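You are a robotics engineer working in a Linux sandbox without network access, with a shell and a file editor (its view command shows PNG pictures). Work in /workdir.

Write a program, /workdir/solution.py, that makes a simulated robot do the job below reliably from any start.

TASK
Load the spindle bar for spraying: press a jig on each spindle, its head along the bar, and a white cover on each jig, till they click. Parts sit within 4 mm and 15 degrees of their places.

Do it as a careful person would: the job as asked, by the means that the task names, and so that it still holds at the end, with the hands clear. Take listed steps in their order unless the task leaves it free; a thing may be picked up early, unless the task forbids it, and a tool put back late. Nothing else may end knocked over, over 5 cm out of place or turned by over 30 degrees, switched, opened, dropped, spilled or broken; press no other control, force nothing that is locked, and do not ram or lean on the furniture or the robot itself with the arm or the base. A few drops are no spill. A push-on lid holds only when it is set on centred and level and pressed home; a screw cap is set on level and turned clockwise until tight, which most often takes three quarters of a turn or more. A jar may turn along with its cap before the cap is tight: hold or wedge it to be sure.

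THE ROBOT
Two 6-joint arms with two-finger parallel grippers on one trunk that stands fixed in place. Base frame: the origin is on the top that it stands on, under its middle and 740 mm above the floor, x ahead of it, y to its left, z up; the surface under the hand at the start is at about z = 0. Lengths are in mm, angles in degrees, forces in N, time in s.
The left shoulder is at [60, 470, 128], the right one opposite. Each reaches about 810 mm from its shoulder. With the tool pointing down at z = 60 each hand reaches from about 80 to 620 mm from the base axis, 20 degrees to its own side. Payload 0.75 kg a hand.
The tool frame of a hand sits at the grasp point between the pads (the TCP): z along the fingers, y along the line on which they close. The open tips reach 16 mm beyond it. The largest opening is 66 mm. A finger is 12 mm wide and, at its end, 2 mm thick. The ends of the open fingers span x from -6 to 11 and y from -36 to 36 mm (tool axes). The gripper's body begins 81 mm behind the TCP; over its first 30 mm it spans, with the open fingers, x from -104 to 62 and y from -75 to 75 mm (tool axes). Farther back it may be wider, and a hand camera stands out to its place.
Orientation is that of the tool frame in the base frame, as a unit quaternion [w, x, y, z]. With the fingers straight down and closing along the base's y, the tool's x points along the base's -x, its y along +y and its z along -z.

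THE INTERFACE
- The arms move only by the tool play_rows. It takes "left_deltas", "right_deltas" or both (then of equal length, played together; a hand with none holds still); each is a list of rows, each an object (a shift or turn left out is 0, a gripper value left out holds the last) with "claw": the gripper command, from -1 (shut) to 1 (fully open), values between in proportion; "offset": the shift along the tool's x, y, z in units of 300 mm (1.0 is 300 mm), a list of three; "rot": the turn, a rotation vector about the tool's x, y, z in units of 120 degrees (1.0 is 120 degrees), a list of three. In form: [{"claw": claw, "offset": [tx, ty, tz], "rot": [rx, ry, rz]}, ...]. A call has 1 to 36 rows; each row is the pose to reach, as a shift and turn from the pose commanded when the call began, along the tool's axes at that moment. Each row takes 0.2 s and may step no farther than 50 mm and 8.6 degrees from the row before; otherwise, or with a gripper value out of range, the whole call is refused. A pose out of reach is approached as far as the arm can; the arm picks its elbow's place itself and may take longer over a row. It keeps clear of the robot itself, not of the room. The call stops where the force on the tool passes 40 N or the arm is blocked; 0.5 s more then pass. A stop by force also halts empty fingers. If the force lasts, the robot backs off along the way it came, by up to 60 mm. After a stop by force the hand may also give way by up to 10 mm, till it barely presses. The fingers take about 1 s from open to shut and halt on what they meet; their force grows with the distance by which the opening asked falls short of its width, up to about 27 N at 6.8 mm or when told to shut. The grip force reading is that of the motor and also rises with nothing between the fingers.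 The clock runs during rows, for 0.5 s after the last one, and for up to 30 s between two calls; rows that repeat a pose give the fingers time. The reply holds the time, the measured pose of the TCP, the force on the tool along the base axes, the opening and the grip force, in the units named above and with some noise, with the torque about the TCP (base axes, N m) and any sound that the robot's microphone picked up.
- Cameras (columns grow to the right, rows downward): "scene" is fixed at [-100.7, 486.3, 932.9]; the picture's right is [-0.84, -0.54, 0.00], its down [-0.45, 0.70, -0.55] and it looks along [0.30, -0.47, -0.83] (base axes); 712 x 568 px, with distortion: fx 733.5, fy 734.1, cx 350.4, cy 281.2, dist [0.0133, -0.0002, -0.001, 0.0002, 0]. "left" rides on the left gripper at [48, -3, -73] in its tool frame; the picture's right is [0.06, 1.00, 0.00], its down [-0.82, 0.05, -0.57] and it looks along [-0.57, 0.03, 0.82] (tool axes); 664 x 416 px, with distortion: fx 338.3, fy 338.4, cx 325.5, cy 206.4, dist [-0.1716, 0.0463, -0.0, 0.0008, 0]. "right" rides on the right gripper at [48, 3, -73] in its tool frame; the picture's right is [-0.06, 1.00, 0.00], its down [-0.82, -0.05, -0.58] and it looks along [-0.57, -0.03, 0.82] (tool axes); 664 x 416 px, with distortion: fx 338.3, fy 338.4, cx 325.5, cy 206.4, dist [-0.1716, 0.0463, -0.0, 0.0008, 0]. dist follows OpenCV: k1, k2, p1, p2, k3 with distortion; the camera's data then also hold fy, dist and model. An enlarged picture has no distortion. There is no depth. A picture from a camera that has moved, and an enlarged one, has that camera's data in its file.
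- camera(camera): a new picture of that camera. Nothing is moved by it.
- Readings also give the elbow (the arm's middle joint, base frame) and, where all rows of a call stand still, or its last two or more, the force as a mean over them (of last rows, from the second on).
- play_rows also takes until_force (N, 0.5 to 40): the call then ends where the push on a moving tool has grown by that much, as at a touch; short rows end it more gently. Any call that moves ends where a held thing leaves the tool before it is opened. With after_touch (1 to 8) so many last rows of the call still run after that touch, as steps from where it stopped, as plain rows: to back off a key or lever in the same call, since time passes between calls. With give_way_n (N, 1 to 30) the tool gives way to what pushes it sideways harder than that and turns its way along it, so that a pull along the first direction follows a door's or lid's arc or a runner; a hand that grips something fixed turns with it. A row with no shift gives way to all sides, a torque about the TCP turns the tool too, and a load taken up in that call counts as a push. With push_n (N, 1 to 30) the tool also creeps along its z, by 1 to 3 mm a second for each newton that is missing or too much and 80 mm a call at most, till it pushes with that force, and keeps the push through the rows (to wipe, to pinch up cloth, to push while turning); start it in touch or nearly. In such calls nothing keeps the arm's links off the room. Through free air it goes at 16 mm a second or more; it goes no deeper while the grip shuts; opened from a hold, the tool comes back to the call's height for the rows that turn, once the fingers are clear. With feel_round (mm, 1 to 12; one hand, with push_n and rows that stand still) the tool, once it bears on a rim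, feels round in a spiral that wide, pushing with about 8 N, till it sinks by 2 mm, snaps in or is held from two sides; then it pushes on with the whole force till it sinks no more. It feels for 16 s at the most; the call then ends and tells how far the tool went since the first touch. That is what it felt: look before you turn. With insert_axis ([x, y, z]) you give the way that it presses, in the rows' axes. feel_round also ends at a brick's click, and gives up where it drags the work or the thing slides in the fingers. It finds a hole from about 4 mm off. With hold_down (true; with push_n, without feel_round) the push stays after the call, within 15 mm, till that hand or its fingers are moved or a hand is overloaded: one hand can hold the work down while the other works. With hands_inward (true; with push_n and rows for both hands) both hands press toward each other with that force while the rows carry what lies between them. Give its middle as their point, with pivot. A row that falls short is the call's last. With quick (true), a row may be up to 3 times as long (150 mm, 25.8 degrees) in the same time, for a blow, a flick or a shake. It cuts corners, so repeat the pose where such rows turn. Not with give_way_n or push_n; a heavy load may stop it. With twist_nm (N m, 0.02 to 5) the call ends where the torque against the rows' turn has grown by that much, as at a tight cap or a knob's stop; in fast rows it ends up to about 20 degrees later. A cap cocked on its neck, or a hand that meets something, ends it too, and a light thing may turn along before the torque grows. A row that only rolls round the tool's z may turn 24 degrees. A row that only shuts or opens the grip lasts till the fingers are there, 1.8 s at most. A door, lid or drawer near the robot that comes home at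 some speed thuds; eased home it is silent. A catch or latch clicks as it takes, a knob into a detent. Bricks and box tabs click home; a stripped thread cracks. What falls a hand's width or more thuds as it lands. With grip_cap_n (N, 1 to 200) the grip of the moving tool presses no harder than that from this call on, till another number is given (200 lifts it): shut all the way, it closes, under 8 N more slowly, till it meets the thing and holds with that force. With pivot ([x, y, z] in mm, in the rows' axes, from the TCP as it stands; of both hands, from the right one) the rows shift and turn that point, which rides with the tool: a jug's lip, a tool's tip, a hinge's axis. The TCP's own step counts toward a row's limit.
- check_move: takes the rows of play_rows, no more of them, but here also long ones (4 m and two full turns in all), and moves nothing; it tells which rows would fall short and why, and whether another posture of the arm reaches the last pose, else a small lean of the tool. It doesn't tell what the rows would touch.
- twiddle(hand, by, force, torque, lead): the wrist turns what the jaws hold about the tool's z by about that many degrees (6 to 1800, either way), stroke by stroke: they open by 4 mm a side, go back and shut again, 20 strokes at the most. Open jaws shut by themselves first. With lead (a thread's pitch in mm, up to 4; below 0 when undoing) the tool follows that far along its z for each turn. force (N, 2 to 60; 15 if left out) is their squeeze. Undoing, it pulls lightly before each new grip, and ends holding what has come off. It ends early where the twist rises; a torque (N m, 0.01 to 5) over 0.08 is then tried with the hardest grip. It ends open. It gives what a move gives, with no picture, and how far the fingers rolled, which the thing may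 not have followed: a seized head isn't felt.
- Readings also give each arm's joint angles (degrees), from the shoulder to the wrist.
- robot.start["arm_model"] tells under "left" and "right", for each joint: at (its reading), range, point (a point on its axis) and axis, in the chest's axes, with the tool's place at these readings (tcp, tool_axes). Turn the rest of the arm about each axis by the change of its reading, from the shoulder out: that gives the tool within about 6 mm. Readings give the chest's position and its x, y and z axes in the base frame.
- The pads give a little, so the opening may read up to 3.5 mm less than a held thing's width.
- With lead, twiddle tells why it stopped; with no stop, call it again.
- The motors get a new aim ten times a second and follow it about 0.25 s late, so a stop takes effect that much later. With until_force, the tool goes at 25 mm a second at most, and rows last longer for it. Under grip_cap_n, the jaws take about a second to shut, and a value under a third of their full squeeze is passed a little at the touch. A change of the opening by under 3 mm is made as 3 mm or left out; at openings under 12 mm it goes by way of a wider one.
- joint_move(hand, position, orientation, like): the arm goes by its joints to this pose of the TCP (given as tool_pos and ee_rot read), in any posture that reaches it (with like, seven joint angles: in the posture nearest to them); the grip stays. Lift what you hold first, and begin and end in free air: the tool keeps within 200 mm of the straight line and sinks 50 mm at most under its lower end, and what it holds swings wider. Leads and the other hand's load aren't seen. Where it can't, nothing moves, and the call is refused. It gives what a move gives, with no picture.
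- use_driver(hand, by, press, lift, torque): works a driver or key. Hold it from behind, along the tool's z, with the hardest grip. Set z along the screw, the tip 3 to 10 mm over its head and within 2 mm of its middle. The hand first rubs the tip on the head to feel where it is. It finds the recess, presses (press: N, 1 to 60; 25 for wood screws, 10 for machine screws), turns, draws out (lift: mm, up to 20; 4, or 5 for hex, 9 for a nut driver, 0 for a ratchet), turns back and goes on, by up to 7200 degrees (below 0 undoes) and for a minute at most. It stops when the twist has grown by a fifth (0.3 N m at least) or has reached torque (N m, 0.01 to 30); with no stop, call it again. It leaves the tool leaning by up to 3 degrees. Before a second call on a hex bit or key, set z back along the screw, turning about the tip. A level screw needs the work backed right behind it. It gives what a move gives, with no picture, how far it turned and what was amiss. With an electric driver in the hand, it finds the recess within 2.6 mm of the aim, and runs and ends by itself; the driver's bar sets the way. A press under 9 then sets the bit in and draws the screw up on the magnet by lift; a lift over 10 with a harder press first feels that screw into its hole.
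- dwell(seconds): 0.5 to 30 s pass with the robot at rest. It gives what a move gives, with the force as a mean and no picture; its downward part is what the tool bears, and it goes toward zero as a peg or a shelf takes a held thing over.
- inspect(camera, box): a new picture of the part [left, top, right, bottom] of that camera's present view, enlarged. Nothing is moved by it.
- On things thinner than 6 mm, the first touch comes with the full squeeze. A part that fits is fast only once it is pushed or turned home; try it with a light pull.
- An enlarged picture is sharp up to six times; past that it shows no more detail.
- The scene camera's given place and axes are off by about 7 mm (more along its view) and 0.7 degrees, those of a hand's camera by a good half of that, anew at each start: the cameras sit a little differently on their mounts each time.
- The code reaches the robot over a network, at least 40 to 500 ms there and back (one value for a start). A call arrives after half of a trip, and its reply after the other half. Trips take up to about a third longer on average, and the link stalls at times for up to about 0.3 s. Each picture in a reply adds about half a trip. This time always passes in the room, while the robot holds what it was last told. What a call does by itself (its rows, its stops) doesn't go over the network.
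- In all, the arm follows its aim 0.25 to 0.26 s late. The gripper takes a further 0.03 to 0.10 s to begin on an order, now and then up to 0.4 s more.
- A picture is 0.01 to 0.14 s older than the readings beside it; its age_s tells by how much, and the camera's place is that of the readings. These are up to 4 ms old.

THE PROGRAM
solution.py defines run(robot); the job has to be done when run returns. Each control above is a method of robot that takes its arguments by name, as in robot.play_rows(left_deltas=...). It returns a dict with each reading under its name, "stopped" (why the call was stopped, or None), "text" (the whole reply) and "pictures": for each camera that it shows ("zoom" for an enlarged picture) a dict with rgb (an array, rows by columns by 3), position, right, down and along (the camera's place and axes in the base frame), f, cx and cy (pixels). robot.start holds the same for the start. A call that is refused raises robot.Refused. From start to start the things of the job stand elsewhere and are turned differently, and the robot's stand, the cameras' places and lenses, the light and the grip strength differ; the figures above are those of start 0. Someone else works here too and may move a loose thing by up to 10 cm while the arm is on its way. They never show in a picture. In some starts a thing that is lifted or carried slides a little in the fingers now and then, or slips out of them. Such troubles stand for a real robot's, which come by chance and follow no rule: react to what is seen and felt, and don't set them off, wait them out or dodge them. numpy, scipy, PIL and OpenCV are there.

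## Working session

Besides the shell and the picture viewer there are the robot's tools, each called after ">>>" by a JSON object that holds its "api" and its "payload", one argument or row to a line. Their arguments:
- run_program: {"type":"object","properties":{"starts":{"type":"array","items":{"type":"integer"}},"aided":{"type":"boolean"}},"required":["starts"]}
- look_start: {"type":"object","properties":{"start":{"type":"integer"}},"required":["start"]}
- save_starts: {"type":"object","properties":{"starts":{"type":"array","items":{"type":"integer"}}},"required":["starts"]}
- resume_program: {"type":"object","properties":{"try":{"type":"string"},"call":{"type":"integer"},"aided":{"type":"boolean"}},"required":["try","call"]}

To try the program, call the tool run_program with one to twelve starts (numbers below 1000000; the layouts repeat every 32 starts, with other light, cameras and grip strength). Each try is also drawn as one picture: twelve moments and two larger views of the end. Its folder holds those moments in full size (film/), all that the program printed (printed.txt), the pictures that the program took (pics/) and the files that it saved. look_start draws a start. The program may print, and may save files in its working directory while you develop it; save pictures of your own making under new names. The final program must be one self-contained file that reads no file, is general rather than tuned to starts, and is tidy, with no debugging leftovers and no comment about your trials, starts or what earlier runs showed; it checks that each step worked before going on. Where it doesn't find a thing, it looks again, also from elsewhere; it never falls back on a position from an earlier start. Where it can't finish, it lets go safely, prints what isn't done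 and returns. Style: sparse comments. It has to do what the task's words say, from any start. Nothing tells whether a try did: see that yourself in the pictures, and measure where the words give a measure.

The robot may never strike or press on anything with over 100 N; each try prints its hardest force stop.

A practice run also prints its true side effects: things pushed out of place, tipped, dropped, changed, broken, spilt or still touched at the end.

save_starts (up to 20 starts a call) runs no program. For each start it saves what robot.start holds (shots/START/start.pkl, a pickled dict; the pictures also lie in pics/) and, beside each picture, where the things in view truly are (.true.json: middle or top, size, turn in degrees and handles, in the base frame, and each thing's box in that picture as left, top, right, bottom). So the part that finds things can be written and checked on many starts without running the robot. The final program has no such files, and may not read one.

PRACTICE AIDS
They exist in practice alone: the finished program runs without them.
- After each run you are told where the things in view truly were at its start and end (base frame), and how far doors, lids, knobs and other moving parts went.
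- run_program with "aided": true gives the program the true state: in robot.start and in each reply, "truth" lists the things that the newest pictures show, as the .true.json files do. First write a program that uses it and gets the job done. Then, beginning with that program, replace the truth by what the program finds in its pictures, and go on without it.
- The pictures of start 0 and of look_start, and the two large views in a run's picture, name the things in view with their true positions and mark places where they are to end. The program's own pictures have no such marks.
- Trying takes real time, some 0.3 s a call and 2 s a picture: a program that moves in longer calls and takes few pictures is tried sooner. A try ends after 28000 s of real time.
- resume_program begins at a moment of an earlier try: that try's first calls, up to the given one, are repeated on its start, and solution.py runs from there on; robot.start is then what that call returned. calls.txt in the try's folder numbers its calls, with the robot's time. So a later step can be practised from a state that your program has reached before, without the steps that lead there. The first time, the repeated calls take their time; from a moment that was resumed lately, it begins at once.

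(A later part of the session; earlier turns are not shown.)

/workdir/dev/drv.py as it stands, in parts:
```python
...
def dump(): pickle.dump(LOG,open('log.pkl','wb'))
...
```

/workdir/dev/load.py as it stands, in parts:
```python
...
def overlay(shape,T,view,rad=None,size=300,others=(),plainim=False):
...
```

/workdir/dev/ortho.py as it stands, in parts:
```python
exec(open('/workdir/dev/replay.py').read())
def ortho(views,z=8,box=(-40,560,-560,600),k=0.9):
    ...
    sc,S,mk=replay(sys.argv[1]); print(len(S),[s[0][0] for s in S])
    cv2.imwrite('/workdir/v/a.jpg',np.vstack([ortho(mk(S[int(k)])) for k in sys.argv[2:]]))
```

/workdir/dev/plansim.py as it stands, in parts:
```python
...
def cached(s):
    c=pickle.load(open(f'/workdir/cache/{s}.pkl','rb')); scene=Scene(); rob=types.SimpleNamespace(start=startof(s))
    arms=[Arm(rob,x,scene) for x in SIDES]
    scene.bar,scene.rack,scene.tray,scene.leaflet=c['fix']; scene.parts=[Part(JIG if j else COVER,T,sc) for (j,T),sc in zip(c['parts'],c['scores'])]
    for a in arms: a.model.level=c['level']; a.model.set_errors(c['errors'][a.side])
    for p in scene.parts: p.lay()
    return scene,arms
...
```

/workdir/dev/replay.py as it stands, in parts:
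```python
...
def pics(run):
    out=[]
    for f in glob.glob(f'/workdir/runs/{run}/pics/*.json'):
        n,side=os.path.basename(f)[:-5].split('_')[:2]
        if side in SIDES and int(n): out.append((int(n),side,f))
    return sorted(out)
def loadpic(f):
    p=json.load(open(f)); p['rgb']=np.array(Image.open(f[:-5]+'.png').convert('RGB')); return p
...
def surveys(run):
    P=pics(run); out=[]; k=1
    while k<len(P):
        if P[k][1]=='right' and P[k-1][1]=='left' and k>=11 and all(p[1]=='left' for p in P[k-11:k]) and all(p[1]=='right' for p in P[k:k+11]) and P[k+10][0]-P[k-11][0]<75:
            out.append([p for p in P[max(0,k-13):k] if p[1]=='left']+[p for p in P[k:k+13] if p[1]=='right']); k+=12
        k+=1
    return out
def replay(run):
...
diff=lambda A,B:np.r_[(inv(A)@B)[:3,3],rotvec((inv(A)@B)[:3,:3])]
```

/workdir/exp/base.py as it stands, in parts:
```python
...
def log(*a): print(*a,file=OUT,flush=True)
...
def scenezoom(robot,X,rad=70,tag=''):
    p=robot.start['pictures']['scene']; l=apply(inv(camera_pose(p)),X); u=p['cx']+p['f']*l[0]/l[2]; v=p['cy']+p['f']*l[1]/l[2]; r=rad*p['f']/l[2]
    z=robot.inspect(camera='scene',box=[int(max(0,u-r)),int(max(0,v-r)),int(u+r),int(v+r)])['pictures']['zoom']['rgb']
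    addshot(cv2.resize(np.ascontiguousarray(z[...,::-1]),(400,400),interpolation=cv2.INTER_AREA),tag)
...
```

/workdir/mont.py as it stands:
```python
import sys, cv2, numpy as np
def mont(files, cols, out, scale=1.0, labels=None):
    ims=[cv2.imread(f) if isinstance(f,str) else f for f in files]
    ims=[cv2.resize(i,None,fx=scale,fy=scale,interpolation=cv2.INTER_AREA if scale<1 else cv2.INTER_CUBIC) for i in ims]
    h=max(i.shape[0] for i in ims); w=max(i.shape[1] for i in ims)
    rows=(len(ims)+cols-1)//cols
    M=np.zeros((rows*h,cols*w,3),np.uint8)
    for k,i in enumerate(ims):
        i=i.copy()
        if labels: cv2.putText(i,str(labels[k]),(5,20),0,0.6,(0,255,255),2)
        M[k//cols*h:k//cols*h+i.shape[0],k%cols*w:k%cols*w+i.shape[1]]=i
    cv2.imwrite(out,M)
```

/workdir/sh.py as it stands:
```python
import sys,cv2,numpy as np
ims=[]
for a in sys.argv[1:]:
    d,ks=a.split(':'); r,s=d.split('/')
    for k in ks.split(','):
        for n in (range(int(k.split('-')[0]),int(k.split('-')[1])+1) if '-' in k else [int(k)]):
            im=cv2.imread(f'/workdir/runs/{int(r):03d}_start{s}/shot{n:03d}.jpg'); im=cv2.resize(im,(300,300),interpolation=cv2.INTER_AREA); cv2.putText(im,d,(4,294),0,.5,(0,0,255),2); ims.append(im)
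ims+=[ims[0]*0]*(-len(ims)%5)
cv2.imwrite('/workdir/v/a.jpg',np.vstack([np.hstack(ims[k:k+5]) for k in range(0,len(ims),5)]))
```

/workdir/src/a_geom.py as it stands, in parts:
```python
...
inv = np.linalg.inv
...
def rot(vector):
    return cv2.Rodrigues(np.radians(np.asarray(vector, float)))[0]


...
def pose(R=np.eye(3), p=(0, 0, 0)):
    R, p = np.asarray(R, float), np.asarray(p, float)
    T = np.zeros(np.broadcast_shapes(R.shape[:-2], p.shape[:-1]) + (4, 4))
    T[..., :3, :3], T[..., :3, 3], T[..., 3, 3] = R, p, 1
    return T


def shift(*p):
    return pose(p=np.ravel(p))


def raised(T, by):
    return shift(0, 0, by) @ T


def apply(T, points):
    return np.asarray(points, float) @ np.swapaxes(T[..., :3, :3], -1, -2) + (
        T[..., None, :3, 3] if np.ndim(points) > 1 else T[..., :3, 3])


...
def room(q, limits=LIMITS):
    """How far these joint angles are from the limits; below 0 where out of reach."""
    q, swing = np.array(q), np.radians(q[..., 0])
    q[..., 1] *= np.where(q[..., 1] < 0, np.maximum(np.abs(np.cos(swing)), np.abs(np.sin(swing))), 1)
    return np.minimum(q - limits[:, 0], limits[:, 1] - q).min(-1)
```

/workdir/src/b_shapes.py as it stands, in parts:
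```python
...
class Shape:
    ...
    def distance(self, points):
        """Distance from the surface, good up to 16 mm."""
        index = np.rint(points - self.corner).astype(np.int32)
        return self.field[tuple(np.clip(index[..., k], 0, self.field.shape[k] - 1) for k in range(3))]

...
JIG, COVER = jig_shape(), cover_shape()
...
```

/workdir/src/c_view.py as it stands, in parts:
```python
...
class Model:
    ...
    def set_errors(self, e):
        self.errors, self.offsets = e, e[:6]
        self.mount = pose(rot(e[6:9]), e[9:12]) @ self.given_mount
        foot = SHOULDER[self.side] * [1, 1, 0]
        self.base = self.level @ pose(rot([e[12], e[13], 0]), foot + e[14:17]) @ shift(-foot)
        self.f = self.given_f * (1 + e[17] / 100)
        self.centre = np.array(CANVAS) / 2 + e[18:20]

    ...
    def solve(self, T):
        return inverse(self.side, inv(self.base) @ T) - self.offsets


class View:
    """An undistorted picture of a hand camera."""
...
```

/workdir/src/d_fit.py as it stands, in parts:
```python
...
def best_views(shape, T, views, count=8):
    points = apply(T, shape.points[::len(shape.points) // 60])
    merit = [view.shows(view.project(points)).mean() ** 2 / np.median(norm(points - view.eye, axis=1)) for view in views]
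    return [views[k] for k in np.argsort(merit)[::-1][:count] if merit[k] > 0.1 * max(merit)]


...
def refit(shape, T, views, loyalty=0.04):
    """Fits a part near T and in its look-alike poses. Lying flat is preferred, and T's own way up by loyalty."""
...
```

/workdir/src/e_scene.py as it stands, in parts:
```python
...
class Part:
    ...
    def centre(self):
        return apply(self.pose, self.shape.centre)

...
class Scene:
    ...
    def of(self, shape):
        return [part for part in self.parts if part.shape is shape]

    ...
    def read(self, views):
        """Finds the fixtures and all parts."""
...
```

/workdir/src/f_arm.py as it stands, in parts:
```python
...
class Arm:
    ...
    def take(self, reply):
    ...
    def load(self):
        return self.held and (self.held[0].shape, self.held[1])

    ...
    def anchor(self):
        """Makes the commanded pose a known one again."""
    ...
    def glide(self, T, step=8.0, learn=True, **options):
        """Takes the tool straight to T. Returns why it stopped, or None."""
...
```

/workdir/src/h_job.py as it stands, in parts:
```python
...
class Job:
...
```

View /workdir/v/b.jpg

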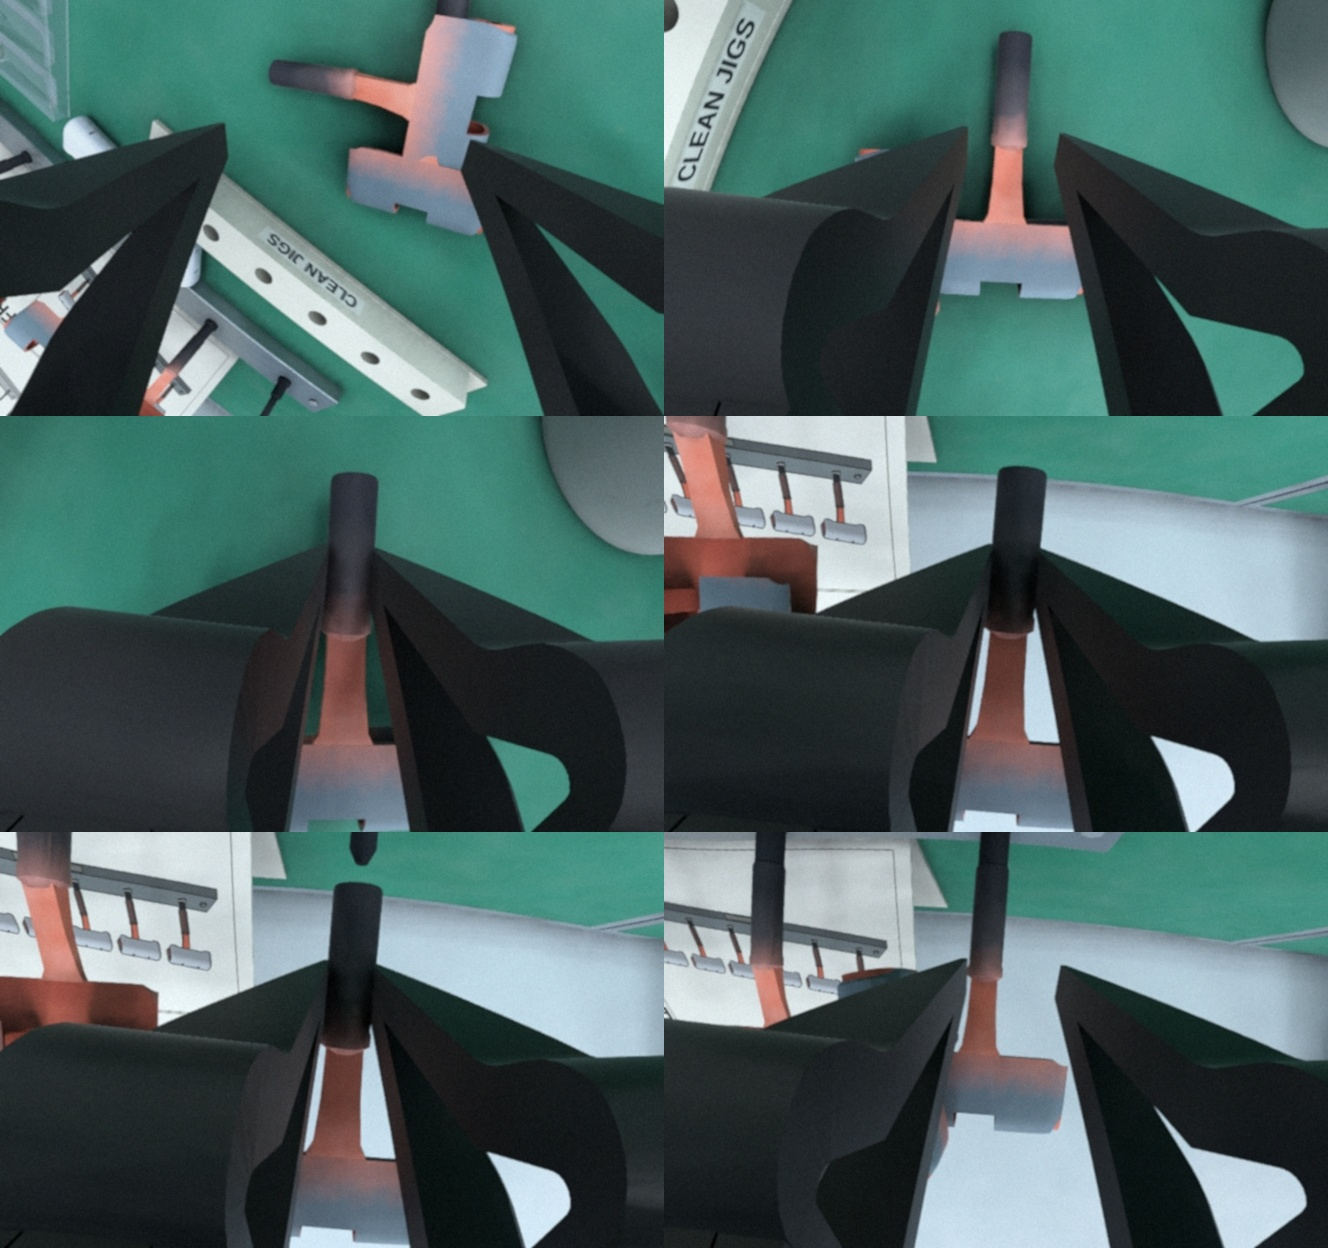

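```bash
cd /workdir && cat dev/load.py; ls shots/4/pics; python - <<'E'
import json
t=json.load(open('/workdir/shots/4/pics/000_scene.true.json'))
print(type(t), list(t)[:5] if isinstance(t,dict) else t[0])
L=t if isinstance(t,list) else t.get('things',t)
for x in L:
    if 'jig' in str(x.get('name','')): print(x)
E
```

```text
import pickle,time,sys,glob,json,os
for _f in sorted(glob.glob('/workdir/src/[a-y]_*.py')): exec(compile(open(_f).read(),_f,'exec'))
np.set_printoptions(precision=2,suppress=True,linewidth=200)
sys.path.insert(0,'/workdir')
from mont import mont
def startof(s): return pickle.load(open(f'/workdir/shots/{s}/start.pkl','rb'))
def survey(path):
    start,log=pickle.load(open(path+'/log.pkl','rb'))
    models={s:Model(s,start) for s in SIDES}
    views=[View(p,models[s],o) for s,p,o,t in log]
    return start,log,models,views
def bgr(a): return np.ascontiguousarray(a[...,::-1])
def surveyed(s):
    path=sorted(glob.glob(f'/workdir/runs/00[89]_start{s}')+glob.glob(f'/workdir/runs/01[67]_start{s}'))[-1]
    start,log,models,views=survey(path)
    if os.path.exists(path+'/cal.pkl'):
        for m,e in zip(models.values(),pickle.load(open(path+'/cal.pkl','rb'))): m.set_errors(e)
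        for v in views: v.locate()
    else:
        n=calibrate(list(models.values()),views); print(s,'calibrated',n)
        pickle.dump([m.errors for m in models.values()],open(path+'/cal.pkl','wb'))
    truth={}
    for *_,t in log:
        for o in t or []: truth[(o['name'],*np.round(o['centre']))]=o
    return models,views,list(truth.values())
STARTS=[0,1,2,5,7,8,13,14,20,25,27]
def overlay(shape,T,view,rad=None,size=300,others=(),plainim=False):
    c=view.project(apply(T,shape.centre)); d=norm(view.eye-apply(T,shape.centre)); r=(rad or shape.radius*1.1)*view.model.f/d; k=size/(2*r)
    M=np.array([[k,0,size/2-k*c[0]],[0,k,size/2-k*c[1]]])
    im=cv2.warpAffine(bgr(view.rgb),M,(size,size),flags=cv2.INTER_CUBIC)
    if plainim: return im
    for sh,TT in [(shape,T),*others]:
        at,n,al,outer=outline(sh,TT,view,600)
        for p,o in zip(view.project(at)@M[:,:2].T+M[:,2],outer): cv2.circle(im,(int(p[0]*16),int(p[1]*16)),10,(0,255,255) if o else (255,255,0),-1,cv2.LINE_AA,4)
    return im
def volume(s,views):
    f=f'/tmp/vol{s}.pkl'
    if os.path.exists(f): return pickle.load(open(f,'rb'))
    V=Volume(views,WORK_LOW,WORK_HIGH); pickle.dump(V,open(f,'wb')); return V
import types
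def zoomviews(path='/workdir/runs/006_start2',s=2):
    models,_,truth=surveyed(s); out={}
    L=[e for e in pickle.load(open(path+'/log.pkl','rb')) if e[0]=='pic']
    for k,e in enumerate(L):
        if e[2] is None: 
            base=View(e[3],models[e[1]],66.); continue
        p=e[3]; v=View.__new__(View); v.rgb=p['rgb']
        v.pose=base.pose@inv(camera_pose(L[k-1][3]))@camera_pose(p); v.eye=v.pose[:3,3]; v.from_base=inv(v.pose)
        v.model=types.SimpleNamespace(f=p['f']*base.model.f/base.model.given_f,centre=np.array([p['cx'],p['cy']]))
        yy,xx=np.mgrid[:v.rgb.shape[0],:v.rgb.shape[1]]
        P=apply(v.pose,np.c_[(np.c_[xx.ravel(),yy.ravel()]-v.model.centre)/v.model.f*100,np.full(xx.size,100)])
        v.free=base.shows(base.project(P)).reshape(xx.shape).astype(np.uint8); out[k]=v
    return out
log=lambda *a:None
diff=lambda A,B:np.r_[(inv(A)@B)[:3,3],rotvec((inv(A)@B)[:3,:3])]
000_left.json
000_left.png
000_left.true.json
000_right.json
000_right.png
000_right.true.json
000_scene.json
000_scene.png
000_scene.true.json
<class 'dict'> ['time_s', 'things']
{'name': 'clean jig', 'centre': [409.0, 169.0, 47.0], 'size': [66.0, 20.0, 100.0], 'yaw': -92.0, 'tilt': 155, 'foot_top_z': [-2.0, 96.0], 'box': [209, 212, 256, 234]}
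{'name': 'clean jig', 'centre': [106.0, 164.0, 9.0], 'size': [66.0, 20.0, 100.0], 'yaw': 119.0, 'tilt': 86, 'foot_top_z': [-5.0, 24.0], 'box': [246, 385, 320, 458]}
{'name': 'clean jig', 'centre': [112.0, 137.0, 11.0], 'size': [66.0, 20.0, 100.0], 'yaw': -153.0, 'tilt': 91, 'foot_top_z': [0.0, 23.0], 'box': [267, 389, 339, 462]}
{'name': 'clean jig', 'centre': [205.0, 134.0, 19.0], 'size': [66.0, 20.0, 100.0], 'yaw': 173.0, 'tilt': 75, 'foot_top_z': [-21.0, 58.0], 'box': [255, 332, 328, 384]}
{'name': 'clean jig', 'centre': [144.0, -9.0, 8.0], 'size': [66.0, 20.0, 100.0], 'yaw': 91.0, 'tilt': 87, 'foot_top_z': [-4.0, 21.0], 'box': [373, 327, 425, 403]}
{'name': 'clean jig', 'centre': [443.0, 365.0, 8.0], 'size': [66.0, 20.0, 100.0], 'yaw': -64.0, 'tilt': 87, 'foot_top_z': [-4.0, 21.0], 'box': [76, 221, 137, 283]}
```

```bash
cd /workdir && cat dev/plansim.py; ls dev; ls runs | tr '\n' ' '
```

```text
exec(open('/workdir/dev/load.py').read())
def cached(s):
    c=pickle.load(open(f'/workdir/cache/{s}.pkl','rb')); scene=Scene(); rob=types.SimpleNamespace(start=startof(s))
    arms=[Arm(rob,x,scene) for x in SIDES]
    scene.bar,scene.rack,scene.tray,scene.leaflet=c['fix']; scene.parts=[Part(JIG if j else COVER,T,sc) for (j,T),sc in zip(c['parts'],c['scores'])]
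    for a in arms: a.model.level=c['level']; a.model.set_errors(c['errors'][a.side])
    for p in scene.parts: p.lay()
    return scene,arms
def gname(T): return f"tip{np.round(apply(T,FINGER_TIP)).astype(int)} a{np.round(T[:3,2],1)} x{np.round(T[:3,0],1)}"
def _go(self,*corners,opening=None):
    self.q=corners[-1]; self.opening=opening or self.opening
Arm.go=_go
def act(m,arms,scene):
    bad=[]; arm=m.arm
    def tr(a,q,o,tag):
        try: a.travel(q,o,bool(tag)); return True
        except NoWay:
            if tag: bad.append(tag); a.q=q
    for a in arms:
        if a is not arm and np.abs(a.q-PARK).max()>5: tr(a,PARK,None,'park')
    T=m.part.pose@m.grasp.pose; o=crowding(T,m.grasp.width,scene.cloud(m.part))[1]
    if not any(tr(arm,arm.model.solve(T@pose(spin(2,r),(0,0,-b))),66,None) for b in (80,55) for r in sorted((-90,90,-55,55),key=lambda r:abs(arm.model.solve(T)[5]-r)-3*abs(r))): bad.append('aside')
    tr(arm,arm.model.solve(T@shift(0,0,-STANDOFF)),o,'in')
    if m.goal is None: return bad
    arm.q=arm.model.solve(raised(T,LIFT)); arm.opening=m.grasp.width; arm.held=m.part,inv(m.grasp.pose)
    tr(arm,arm.model.solve(raised(m.goal,LIFT+5)@m.grasp.pose),None,'carry'); arm.held=None
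    arm.q=arm.model.solve(m.goal@m.grasp.pose@shift(0,0,-STANDOFF)); arm.opening=m.grasp.width+(26 if m.pin is None else 12)
    return bad
if __name__=='__main__':
  for s in map(int,sys.argv[2:]):
    scene,arms=cached(s); out=[]; T0=time.time()
    for a in arms:
        try: a.park()
        except NoWay: out.append('!!PARK')
    for it in range(40):
        if not scene.open_pins(COVER): break
        t=time.time(); m=next_move(scene,arms)
        if m.part is None: out.append('STUCK'+str([('JC'[p.shape is COVER],p.centre.round().astype(int).tolist()) for p in scene.parts if p.pin is None])); break
        k='JC'[m.part.shape is COVER]; pick=crowding(m.part.pose@m.grasp.pose,m.grasp.width,scene.cloud(m.part)); bad=act(m,arms,scene)
        if sys.argv[1]=="v": print(s,k,m.grasp.width,m.arm.side[0],m.part.centre.round(),'->',m.pin if m.rest is None else (m.rest[:2,3].round(),'N' if m.goal is None else m.goal[2,2].round(2)),f'{m.cost:.1f} pick {pick[0]:.1f}',gname(m.grasp.pose),f'{time.time()-t:.1f}s',bad)
        out.append(f"{k}{("n" if m.grasp.centred else "sh"[m.grasp.width in (28.5,31.1)]) if m.pin is None else m.pin}:{m.cost:.0f}"+(f'({pick[0]:.0f})' if pick[0]>6 else '')+''.join('!'+b for b in bad))
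        m.part.pose=m.goal if m.rest is None else m.rest; m.part.pin=m.pin; m.part.moves+=1; m.part.score=1
    print(s,len(out),' '.join(out),f'{time.time()-T0:.0f}s',flush=True)
cal.py
covstat.py
drv.py
edit.py
kin.py
load.py
ortho.py
pcheck.py
plansim.py
recache.py
replay.py
topview.py
003_start25 004_start0 005_start0 005_start2 006_start2 007_start2 008_start0 009_start1 009_start13 009_start14 009_start2 009_start20 009_start25 009_start27 009_start5 009_start7 009_start8 010_start0 011_start0 012_start0 013_start0 014_start0 015_start8 016_start10 016_start11 016_start12 016_start15 016_start16 016_start17 016_start18 016_start3 016_start4 016_start6 016_start9 017_start19 017_start21 017_start22 017_start23 017_start24 017_start26 017_start28 017_start29 017_start30 017_start31 018_start0 018_start2 018_start3 018_start7 019_start1 019_start14 019_start22 019_start25 019_start5 020_start33 020_start37 020_start47 020_start52 020_start54 021_start15 021_start3 022_start3 022_start47 023_start3 024_start1 024_start20 024_start21 024_start22 024_start5 025_start11 025_start20 025_start21 025_start23 025_start5 026_start15 026_start18 026_start20 026_start25 026_start5 027_start25 027_start66 027_start68 027_start77 027_start78 027_start92 
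```

```bash
cd /workdir && cat > dev/tangle.py <<'E'
exec(open('/workdir/dev/plansim.py').read().split("if __name__")[0])
for s in range(32):
    scene,arms=cached(s); out=[]
    P=scene.parts
    for i,a in enumerate(P):
        for b in P[i+1:]:
            d=a.shape.distance(apply(inv(a.pose),b.points))
            if d.min()<2.5: out.append(f"{a.shape.name[0]}{a.centre.round().astype(int).tolist()}-{b.shape.name[0]}{b.centre.round().astype(int).tolist()} n={(d<1.5).sum()}")
    print(s,'; '.join(out))
E
python dev/tangle.py
```

```text
0 
1 j[252, 415, 9]-j[291, 408, 9] n=19
2 
3 j[189, 74, 9]-j[126, 160, 9] n=4
4 j[107, 160, 9]-j[113, 134, 12] n=85
5 j[110, 244, 30]-j[152, 249, 9] n=2; j[152, 249, 9]-j[171, 169, 9] n=4
6 
7 j[252, 312, 9]-j[281, 376, 9] n=0; j[126, -129, 9]-c[148, -166, 12] n=21
8 
9 j[377, 365, 9]-j[319, 366, 12] n=53
10 j[301, 253, 30]-j[333, 321, 9] n=155
11 
12 
13 
14 
15 
16 
17 j[357, 187, 22]-j[360, 116, 9] n=8
18 j[377, 303, 9]-j[381, 207, 16] n=0
19 j[174, 212, 21]-j[104, 195, 9] n=0
20 j[354, 375, 33]-j[311, 369, 9] n=0
21 
22 
23 
24 
25 j[235, 24, 9]-j[202, 47, 9] n=0; j[434, 403, 19]-j[451, 421, 9] n=86
26 j[132, 94, 9]-c[160, 46, 12] n=0
27 
28 j[301, -33, 9]-c[363, -27, 12] n=2
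29 
30 
31 j[328, 367, 20]-j[350, 391, 9] n=60
```

```bash
cd /workdir && cat > dev/t68.py <<'E'
exec(open('/workdir/dev/replay.py').read())
sc,S,mk=replay('027_start68')
v0=mk(S[0]); 
d='/workdir/runs/027_start68/pics/'
close=mk([(n,'left',d+f'{n}_left.json') for n in (282,286)])
close[1]=View(loadpic(d+'286_left.json'),close[0].model,24.)
sc.read(v0)
js=[p for p in sc.of(JIG) if p.centre[0]<130]
for p in js: print(p.centre,p.score,p.pose)
ims=[]
for p in js:
    near=best_views(JIG,p.pose,v0,6)
    T,s=refit(JIG,p.pose,close); print('close',diff(p.pose,T),s)
    T2,s=refit(JIG,T,near+close); print('all',diff(p.pose,T2),s)
    p.T2=T2
    ims.append(np.hstack([overlay(JIG,T2,v,rad=80) for v in near[:4]+close[:1]]))
    ims.append(np.hstack([overlay(JIG,T2,v,rad=80,plainim=True) for v in near[:4]+close[:1]]))
cv2.imwrite('/workdir/v/a.jpg',np.vstack(ims))
pickle.dump([p.T2 for p in js],open('/tmp/t68.pkl','wb'))
E
python dev/t68.py
```

```text
Traceback (most recent call last):
  File "/workdir/dev/t68.py", line 18, in <module>
    cv2.imwrite('/workdir/v/a.jpg',np.vstack(ims))
                                   ~~~~~~~~~^^^^^
ValueError: need at least one array to concatenate
```

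View /workdir/v/a.jpg

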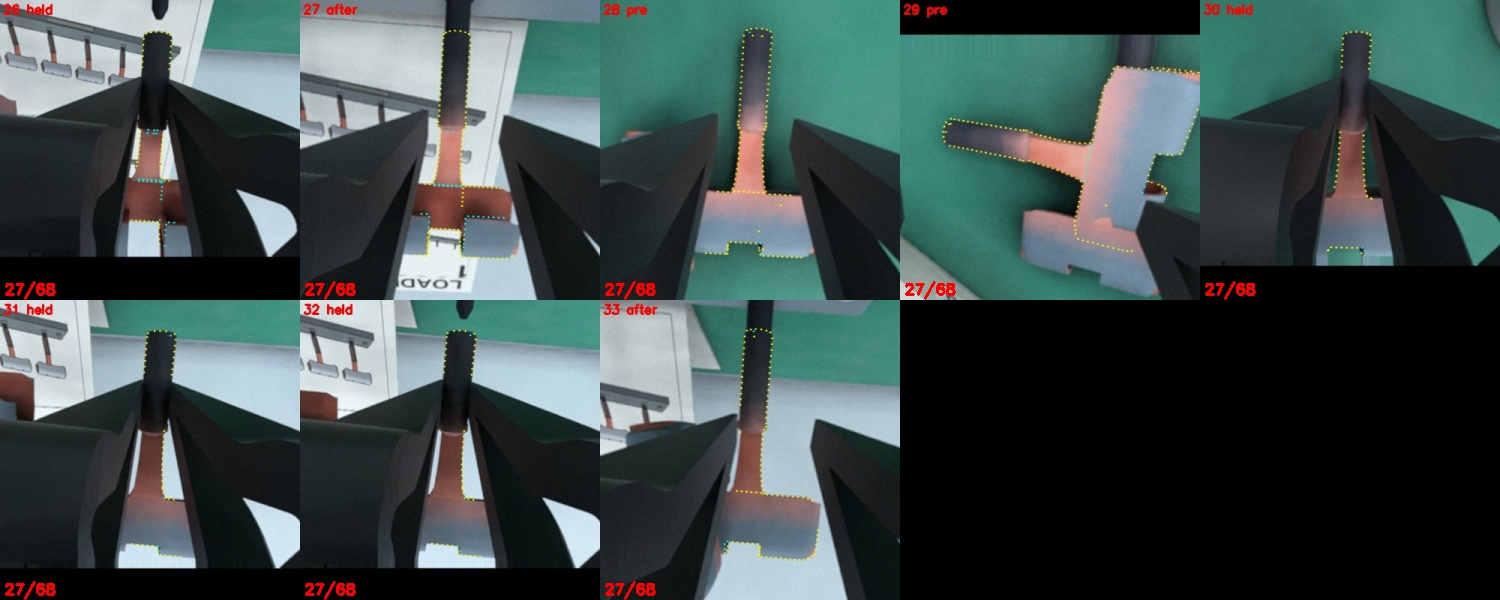

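```bash
cd /workdir && python - <<'E'
exec(open('/workdir/dev/replay.py').read())
P=pics('027_start68'); print([(n,s[0]) for n,s,f in P][:60]); S=surveys('027_start68'); print([(s[0][0],len(s)) for s in S])
E
```

```text
[(9, 'l'), (11, 'l'), (14, 'l'), (16, 'l'), (20, 'l'), (22, 'l'), (27, 'l'), (29, 'l'), (33, 'l'), (36, 'l'), (38, 'l'), (41, 'l'), (45, 'l'), (47, 'r'), (50, 'r'), (52, 'r'), (55, 'r'), (59, 'r'), (61, 'r'), (65, 'r'), (68, 'r'), (71, 'r'), (74, 'r'), (76, 'r'), (79, 'r'), (83, 'r'), (88, 'r'), (91, 'r'), (103, 'r'), (107, 'r'), (109, 'r'), (128, 'r'), (135, 'l'), (137, 'l'), (151, 'l'), (155, 'l'), (157, 'l'), (177, 'l'), (179, 'l'), (184, 'l'), (193, 'l'), (198, 'l'), (200, 'l'), (216, 'l'), (220, 'l'), (222, 'l'), (228, 'l'), (232, 'l'), (248, 'l'), (250, 'l'), (256, 'l'), (260, 'l'), (262, 'l'), (280, 'l'), (282, 'l'), (286, 'l'), (295, 'l'), (304, 'l'), (306, 'l'), (327, 'l')]
[(9, 26), (331, 26), (392, 26), (454, 25), (514, 26)]
```

```bash
cd /workdir && python - <<'E'
exec(open('/workdir/dev/replay.py').read())
sc,S,mk=replay('027_start68')
v0=mk(S[0]); sc.read(v0)
for p in sc.parts: print(p.shape.name,p.pin,p.centre,p.score)
print(sc.bar)
E
ls -la /tmp/rep_*
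```

```text
cover None [282.65 -19.97  11.6 ] 0.5380508856493518
cover None [ 354.66 -298.61   11.62] 0.4498646508387169
cover None [ 151.5  -290.49   11.53] 0.43614888235943106
cover None [308.44  77.98  15.55] 0.42034884866287253
cover None [  64.73 -223.06   12.47] 0.37816035007830795
cover None [ 106.33 -102.13   11.18] 0.34415996582188785
[[ -0.01  -1.    -0.   375.74]
 [  1.    -0.01   0.     3.06]
 [ -0.    -0.     1.     0.08]
 [  0.     0.     0.     1.  ]]
-rw-r--r-- 1 agent agent 1307 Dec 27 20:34 /tmp/rep_018_start0.pkl
-rw-r--r-- 1 agent agent 1307 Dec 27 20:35 /tmp/rep_018_start2.pkl
-rw-r--r-- 1 agent agent 1307 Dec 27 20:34 /tmp/rep_018_start3.pkl
-rw-r--r-- 1 agent agent 1307 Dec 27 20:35 /tmp/rep_018_start7.pkl
-rw-r--r-- 1 agent agent 1307 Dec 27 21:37 /tmp/rep_019_start5.pkl
-rw-r--r-- 1 agent agent 1307 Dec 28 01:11 /tmp/rep_025_start20.pkl
-rw-r--r-- 1 agent agent 1307 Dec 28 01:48 /tmp/rep_026_start18.pkl
-rw-r--r-- 1 agent agent 1307 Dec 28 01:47 /tmp/rep_026_start25.pkl
-rw-r--r-- 1 agent agent 1307 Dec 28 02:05 /tmp/rep_027_start68.pkl
```

>>> {"api": "save_starts", "payload": {
  "starts": [68]
}}

```text
shots/68: start.pkl, pics/000_scene.true.json, pics/000_right.true.json, pics/000_left.true.json
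```

```bash
cd /workdir && rm /tmp/rep_027_start68.pkl; python dev/t68.py
```

```text
[112.45 133.97  10.  ] 0.40733620692962025 [[ -0.89   0.01  -0.46 135.46]
 [ -0.46  -0.01   0.89  89.58]
 [  0.     1.     0.01   9.4 ]
 [  0.     0.     0.     1.  ]]
close [ 0.54  3.06  0.15  0.83 -0.32 -0.88] 0.7176506699440545
all [ 0.12  1.28  0.35  0.03 -0.08 -0.42] 0.506327931562359
```

View /workdir/v/a.jpg

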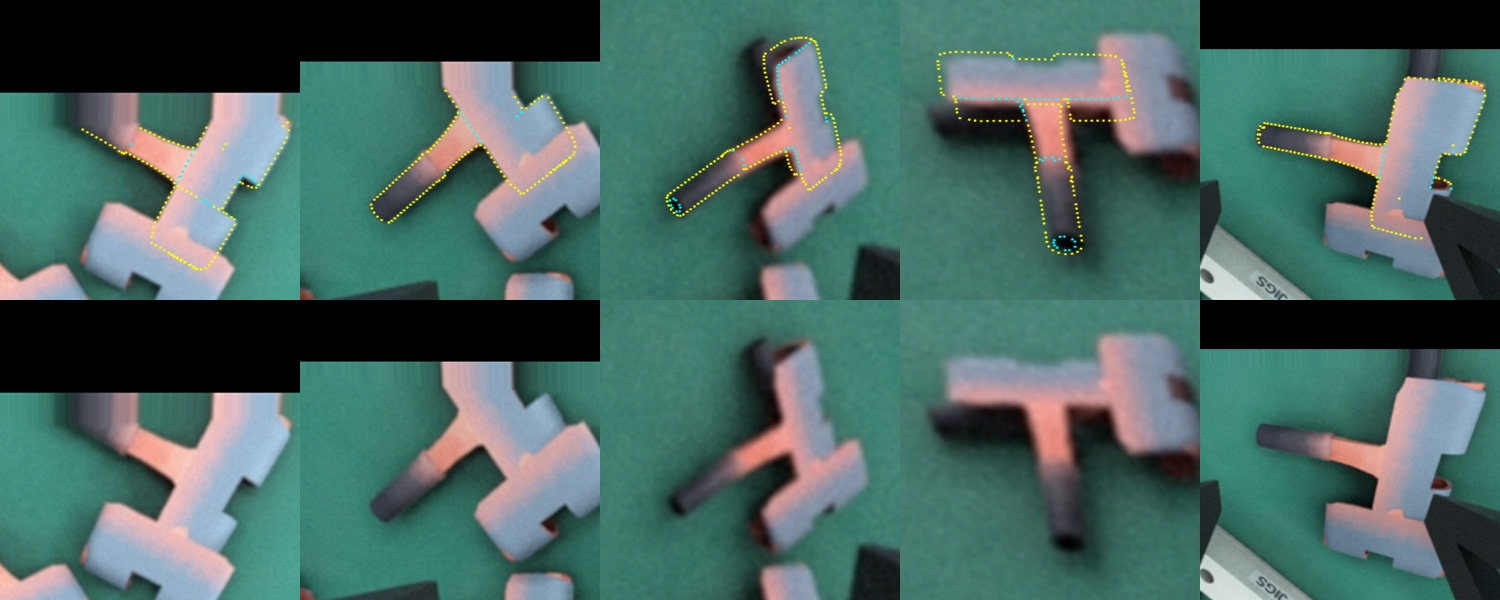

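```bash
cd /workdir && cat build.py; ls -t exp | head; cat exp/base.py; cat $(ls -t exp/*.py | grep -v base | head -1); sed -n 240,260p runs/027_start68/calls.txt; cat src/c_view.py
```

```text
import sys,glob,re
final='--final' in sys.argv; files=[a for a in sys.argv[1:] if not a.startswith('--')]
parts=[open(f).read() for f in sorted(glob.glob('/workdir/src/[a-y]_*.py'))]
if final: parts=[''.join(l for l in p.splitlines(True) if not l.rstrip().endswith('#dev')) for p in parts]
parts+=[open(f).read() for f in files]
open('/workdir/solution.py','w').write(''.join(parts))
print(sum(p.count('\n') for p in parts),'lines')
hem.py
selfcol.py
bias.py
end.py
e4.py
base.py
survey2.py
e2.py
e1.py
e3.py

import pickle,glob,time
np.set_printoptions(precision=1,suppress=True,linewidth=200)
OUT=open('log.txt','w')
def log(*a): print(*a,file=OUT,flush=True)
def cached_job(robot):
    job=Job(robot); scene=job.scene
    c=min((pickle.load(open(f,'rb')) for f in glob.glob('/workdir/cache/*.pkl')),key=lambda c:norm(np.array(c['key'])-robot.start['left_tool_pos']))
    scene.bar,scene.rack,scene.tray,scene.leaflet=c['fix']; scene.parts=[Part(JIG if j else COVER,T,sc) for (j,T),sc in zip(c['parts'],c['scores'])]
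    for p in scene.parts: p.lay()
    for a in job.arms:
        a.model.level=c['level']; a.model.set_errors(c['errors'][a.side]); a.go(PARK)
    return job
def gname(T): return f"tip{np.round(apply(T,FINGER_TIP)).astype(int)} a{np.round(T[:3,2],1)} x{np.round(T[:3,0],1)}"
SHOTS=[]; DATA=[]
def shot(view,items,rad=None,tag=''):
    shape,T=items[0]; size=400
    c=view.project(apply(T,shape.centre) if rad is None else T[:3,3]); d=norm(view.eye-apply(T,shape.centre)); r=(rad or shape.radius*1.2)*view.model.f/d; k=size/(2*r)
    M=np.array([[k,0,size/2-k*c[0]],[0,k,size/2-k*c[1]]])
    im=cv2.warpAffine(np.ascontiguousarray(view.rgb[...,::-1]),M,(size,size),flags=cv2.INTER_CUBIC)
    for sh,TT in items:
        at,n,al,outer=outline(sh,TT,view,400)
        for p,o in zip(view.project(at)@M[:,:2].T+M[:,2],outer): cv2.circle(im,(int(p[0]*16),int(p[1]*16)),10,(0,255,255) if o else (255,255,0),-1,cv2.LINE_AA,4)
    addshot(im,tag); OUT.write(f'[{len(SHOTS)-1}]')
def addshot(im,tag):
    cv2.putText(im,f'{len(SHOTS)} {tag}',(4,18),0,.55,(0,0,255),2); SHOTS.append(im)
    cv2.imwrite(f'shot{len(SHOTS)-1:03d}.jpg',im); SHOTS[-1]=None
def scenezoom(robot,X,rad=70,tag=''):
    p=robot.start['pictures']['scene']; l=apply(inv(camera_pose(p)),X); u=p['cx']+p['f']*l[0]/l[2]; v=p['cy']+p['f']*l[1]/l[2]; r=rad*p['f']/l[2]
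    z=robot.inspect(camera='scene',box=[int(max(0,u-r)),int(max(0,v-r)),int(u+r),int(v+r)])['pictures']['zoom']['rgb']
    addshot(cv2.resize(np.ascontiguousarray(z[...,::-1]),(400,400),interpolation=cv2.INTER_AREA),tag)
def diff(A,B):
    D=inv(A)@B; return np.r_[D[:3,3],rotvec(D[:3,:3])]
def extra(a):
    return [l for l in a.reply['text'].split('\n') if not l.startswith(('left_','right_','chest','left joints','right joints'))]

def state(arm,goal,tag): log('  ',tag,diff(goal,arm.tool@arm.held[1]),'F',arm.force)

def run(robot):
    """Mount the jigs, then put covers next to the bar and see that they are got out again."""
    job = Job(robot); scene = job.scene
    job.survey()
    while scene.open_pins(JIG):
        try: job.step()
        except Trouble as t: log('TROUBLE', t); job.free_hands(True); job.in_doubt = True
    job.work()
240 429.2 s play_rows
241 431.2 s play_rows
242 431.6 s camera
243 435.5 s play_rows
244 435.9 s camera
245 439.9 s play_rows
246 443.9 s play_rows
247 446.3 s play_rows
248 446.6 s camera
249 448.7 s play_rows
250 450.0 s play_rows
251 451.2 s play_rows
252 452.4 s play_rows
253 454.0 s play_rows
254 455.7 s play_rows
255 458.1 s play_rows
256 458.4 s camera
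257 462.9 s play_rows
258 467.0 s play_rows
259 468.3 s play_rows
260 469.3 s joint_move

# ---------------------------------------------------------------- pictures and calibration

CANVAS = (800, 480)


def camera_pose(picture):
    axes = np.c_[picture["right"], picture["down"], picture["along"]]
    return pose(Rotation.from_matrix(axes).as_matrix(), picture["position"])


class Model:
    """How an arm and its camera truly stand, against what their readings say."""

    # Spread of the errors: six joints, camera turn, camera shift, base tilt, base shift, lens.
    SPREAD = np.array([0.6] * 3 + [3.0] * 3 + [0.3] * 3 + [3.0] * 3 + [0.2] * 2 + [2.0] * 3 + [0.4, 0.7, 0.7])

    def __init__(self, side, start):
        self.side = side
        picture = start["pictures"][side]
        signs = [-1, 1, 1, -1, 1, -1] if side == "left" else 1
        q = np.array(start["arm_model"][side]["at"])[[0, 1, 3, 4, 5, 6]] * signs
        self.given_mount = inv(forward(side, q)[0]) @ camera_pose(picture)
        self.given_f = picture["f"]
        K = np.array([[picture["f"], 0, picture["cx"]], [0, picture.get("fy", picture["f"]), picture["cy"]], [0, 0, 1]])
        straight = np.array([[picture["f"], 0, CANVAS[0] / 2], [0, picture["f"], CANVAS[1] / 2], [0, 0, 1]])
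        self.maps = cv2.initUndistortRectifyMap(K, np.array(picture.get("dist", np.zeros(5))), None, straight, CANVAS, cv2.CV_32FC1)
        height, width = picture["rgb"].shape[:2]
        self.frame = (self.maps[0] > 2) & (self.maps[0] < width - 3) & (self.maps[1] > 2) & (self.maps[1] < height - 3)
        self.level = np.eye(4)
        self.set_errors(np.zeros(len(self.SPREAD)))

    def set_errors(self, e):
        self.errors, self.offsets = e, e[:6]
        self.mount = pose(rot(e[6:9]), e[9:12]) @ self.given_mount
        foot = SHOULDER[self.side] * [1, 1, 0]
        self.base = self.level @ pose(rot([e[12], e[13], 0]), foot + e[14:17]) @ shift(-foot)
        self.f = self.given_f * (1 + e[17] / 100)
        self.centre = np.array(CANVAS) / 2 + e[18:20]

    def tool(self, q):
        return self.base @ forward(self.side, q + self.offsets)[0]

    def solve(self, T):
        return inverse(self.side, inv(self.base) @ T) - self.offsets


class View:
    """An undistorted picture of a hand camera."""

    def __init__(self, picture, model, opening):
        self.model, self.opening = model, opening
        self.q = inverse(model.side, camera_pose(picture) @ inv(model.given_mount))
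        self.rgb = cv2.remap(picture["rgb"], *model.maps, cv2.INTER_CUBIC, borderMode=cv2.BORDER_REPLICATE)
        self.locate()

    def locate(self):
        self.tool = self.model.tool(self.q)
        self.pose = self.tool @ self.model.mount
        self.eye, self.from_base = self.pose[:3, 3], inv(self.pose)
        free = self.model.frame.astype(np.uint8)
        for sign in (-1, 1):
            sections = finger_corners(self.opening, sign, 0.7)[2:]
            for pair in zip(sections, sections[1:]):
                outline = self.project(apply(self.tool, np.vstack(pair)))
                cv2.fillConvexPoly(free, cv2.convexHull(np.int32(np.rint(outline))), 0)
        self.free = cv2.erode(free, np.ones((3, 3), np.uint8))

    def project(self, points):
        local = apply(self.from_base, points)
        return self.model.centre + self.model.f * local[..., :2] / np.maximum(local[..., 2:], 5)

    def hide(self, points):
        """Leaves out the part of the picture that these points span."""
        cv2.fillConvexPoly(self.free, cv2.convexHull(np.int32(np.rint(self.project(points)))), 0)
        self.free = cv2.erode(self.free, np.ones((5, 5), np.uint8))

    def shows(self, pixels):
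        return sample(self.free, pixels, cv2.INTER_NEAREST) > 0


def sample(image, pixels, mode=cv2.INTER_LINEAR):
    """Image values at pixel positions (..., 2); zero outside."""
    flat = np.reshape(pixels, (-1, 2)).astype(np.float32)
    padded = np.zeros((len(flat) // 256 + 1, 256, 2), np.float32)
    padded.reshape(-1, 2)[:len(flat)] = flat
    values = cv2.remap(image, padded, None, mode)
    return values.reshape(-1, *image.shape[2:])[:len(flat)].reshape(np.shape(pixels)[:-1] + image.shape[2:])


def features(view):
    gray = cv2.cvtColor(view.rgb, cv2.COLOR_RGB2GRAY)
    mask = view.free & (cv2.blur(view.rgb.max(2), (5, 5)) > 50)
    keys, desc = cv2.SIFT_create(900, contrastThreshold=0.02).detectAndCompute(gray, mask)
    if len(keys) < 12:
        return np.zeros((0, 2)), None
    return np.array([k.pt for k in keys]) - 0.25, np.sqrt(desc / desc.sum(1, keepdims=True))


def match_views(views):
    """Rows of: view, other view, pixel, other pixel."""
    rows = [np.zeros((0, 6))]
    found = [(k, *features(view)) for k, view in enumerate(views)]
    for (i, at_i, desc_i), (j, at_j, desc_j) in itertools.combinations([f for f in found if len(f[1])], 2):
        likeness = desc_i @ desc_j.T
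        best = likeness.argmax(1)
        second, first = np.partition(likeness, -2, axis=1)[:, -2:].T
        keep = (1 - first < 0.55 * (1 - second)) & (likeness.argmax(0)[best] == np.arange(len(best)))
        if keep.sum() < 12:
            continue
        a, b = at_i[keep], at_j[best[keep]]
        rays = [(at - v.model.centre) / v.model.f for at, v in ((a, views[i]), (b, views[j]))]
        inliers = cv2.findEssentialMat(*rays, np.eye(3), cv2.USAC_DEFAULT, 0.999, 0.004)[1]
        if inliers is not None and inliers.sum() >= 12:
            keep = np.flatnonzero(inliers)
            keep = keep[::1 + len(keep) // 80]
            rows.append(np.c_[np.full(len(keep), i), np.full(len(keep), j), a[keep], b[keep]])
    return np.vstack(rows)


def calibrate(models, views):
    """Fits the arms' errors so that rays to the same features meet. Returns how many do."""
    matches = match_views(views)
    i, j = matches[:, :2].astype(int).T
    q = np.array([v.q for v in views])
    spread = np.tile(Model.SPREAD, len(models))

    def misses(x):
        cameras, lenses = np.zeros((len(views), 4, 4)), np.zeros((len(views), 3))
        for model, errors in zip(models, np.split(x, len(models))):
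            model.set_errors(errors.copy())
            own = np.array([v.model is model for v in views])
            cameras[own], lenses[own] = model.tool(q[own]) @ model.mount, (*model.centre, model.f)
        a, b = (np.einsum("nij,nj->ni", cameras[k, :3, :3], unit(np.c_[at - lenses[k, :2], lenses[k, 2]]))
                for k, at in ((i, matches[:, 2:4]), (j, matches[:, 4:6])))
        baseline = unit(cameras[j, :3, 3] - cameras[i, :3, 3])
        across_a, across_b = np.cross(baseline, a), np.cross(baseline, b)
        return lenses[i, 2] * np.sum(across_a * b, 1) / np.sqrt(np.sum(across_a ** 2 + across_b ** 2, 1) + 1e-9)

    x = np.concatenate([model.errors for model in models])
    for tolerance in (30, 20, 12, 7, 4, 2, 1, 0.7, 0.5, 0.5, 0.5):
        r = misses(x)
        J = np.stack([misses(x + 1e-3 * step) - r for step in np.eye(len(x))], 1) / 1e-3
        weight = (1 + (r / tolerance) ** 2) ** -1.5 / (2 * tolerance) ** 2
        x = x - np.linalg.solve(J.T @ (J * weight[:, None]) + np.diag(spread ** -2), J.T @ (weight * r) + x / spread ** 2)
    agreeing = int(np.sum(np.abs(misses(x)) < 0.7))
    for view in views:
        view.locate()
    return agreeing
```

```bash
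cd /workdir && cat > exp/tangle.py <<'E'

def run(robot):
    true = pickle.load(open('/workdir/shots/68/start.pkl','rb'))
    level,errors,fix = pickle.load(open('/workdir/exp/rep68.pkl','rb'))
    now = robot.start; robot.start = dict(true); job = Job(robot); scene = job.scene
    scene.bar,scene.rack,scene.tray,scene.leaflet = fix
    for a,e in zip(job.arms,errors):
        a.model.level=level; a.model.set_errors(e); a.take(now); a.command=a.q
    arm = job.arms[0]
    A = pickle.load(open('/workdir/exp/t68.pkl','rb'))[0]
    part = Part(JIG, A, 1); scene.parts=[part]
    arm.held = part, inv(arm.tool) @ A
    arm.anchor()
    X = np.array([110,150,10.])
    def look(tag):
        c = apply(arm.tool @ arm.held[1], [0,0,70]); scenezoom(robot, c, 110, tag); log(tag, c, arm.force)
    look('start')
    T = arm.tool
    for d in (12, 25, 40):
        arm.glide(shift(A[:3,0]*d + [0,0,1]) @ T, learn=False); look(f'slide{d}')
    arm.glide(raised(arm.tool, 25), learn=False); look('up')
    arm.glide(raised(arm.tool, 50), learn=False); look('up2')
    T = arm.tool; P = T @ arm.held[1]
    log(P)
    for ang in (30, 60, 85):
        R = pose(rot(P[:3,2]*ang*np.sign(np.cross(P[:3,2],P[:3,0])[2])))
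        G = shift(P[:3,3]+[40,40,30]) @ R @ shift(-P[:3,3]) @ T
        log(ang, (G@arm.held[1])[:3,0], room(arm.model.solve(G)))
        try:
            arm.glide(G, learn=False); look(f'turn{ang}')
        except Trouble as t: log(t)
E
cp /tmp/rep_027_start68.pkl exp/rep68.pkl; cp /tmp/t68.pkl exp/t68.pkl; python build.py exp/base.py exp/tangle.py
```

```text
2030 lines
```

>>> {"api": "resume_program", "payload": {
  "try": "027_start68",
  "call": 254
}}

```text
start 68: the program ran to its end; ended at 467 s after 12 calls; force stops 0; side effects: ld jig is still touched; ld jig is still touched; picture: runs/029_start68/film.png
truly, at the start (base frame, mm): clean jig middle [409.0, 169.0, 47.0], turned -92.0 degrees; clean jig middle [106.0, 164.0, 9.0], turned 119.0 degrees; clean jig middle [113.0, 137.0, 11.0], turned -153.0 degrees; clean jig middle [205.0, 134.0, 19.0], turned 173.0 degrees; clean jig middle [144.0, -9.0, 8.0], turned 91.0 degrees; clean jig middle [443.0, 365.0, 8.0], turned -64.0 degrees; bare cover middle [319.0, 80.0, 12.0], turned -168.0 degrees; bare cover middle [360.0, -303.0, 12.0], turned -35.0 degrees; bare cover middle [112.0, -100.0, 12.0], turned 119.0 degrees; bare cover middle [291.0, -21.0, 12.0], turned -96.0 degrees; bare cover middle [155.0, -291.0, 12.0], turned -64.0 degrees; supply blister tray middle [235.0, -170.0, 8.0], turned -90.0 degrees; leaflet middle [522.0, -35.0, 133.0], turned -92.0 degrees
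truly, at the end (base frame, mm): clean jig middle [385.0, 135.0, 86.0], turned -92.0 degrees; clean jig middle [94.0, 151.0, 97.0], turned 114.0 degrees; clean jig middle [79.0, 114.0, 105.0], turned -155.0 degrees; clean jig middle [385.0, -45.0, 86.0], turned 86.0 degrees; clean jig middle [385.0, -135.0, 86.0], turned 91.0 degrees; clean jig middle [385.0, 45.0, 86.0], turned 88.0 degrees; bare cover middle [319.0, 80.0, 12.0], turned -168.0 degrees; bare cover middle [360.0, -303.0, 12.0], turned -35.0 degrees; bare cover middle [112.0, -100.0, 12.0], turned 119.0 degrees; bare cover middle [291.0, -21.0, 12.0], turned -96.0 degrees; bare cover middle [155.0, -291.0, 12.0], turned -64.0 degrees; supply blister tray middle [235.0, -170.0, 8.0], turned -90.0 degrees; leaflet middle [522.0, -35.0, 133.0], turned -92.0 degrees
```

```bash
cd /workdir && cat runs/029_start68/log.txt; python sh.py 29/68:0-5
```

```text
start [103.  151.9  11.6] [ 1.1 -1.  -1.1]
slide12 [ 93.2 146.8  12.2] [0.7 3.2 1. ]
slide25 [ 81.6 141.6  11.5] [0.9 3.5 0.7]
slide40 [ 68.6 134.2  13. ] [0.3 3.9 0.2]
up [ 64.1 129.8  42.5] [-2.6 -1.8  0.6]
up2 [ 65.3 130.   93.2] [ 0.7  0.6 -3.5]
[[-0.9  0.  -0.5 98.1]
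 [-0.5  0.   0.9 68.2]
 [ 0.   1.  -0.  93.3]
 [ 0.   0.   0.   1. ]]
30 [-0.8 -0.4  0.5] 11.424007808880916
out of reach
60 [-0.4 -0.2  0.9] 23.103147125897692
out of reach
85 [-0.1 -0.   1. ] 22.287570589402804
out of reach
```

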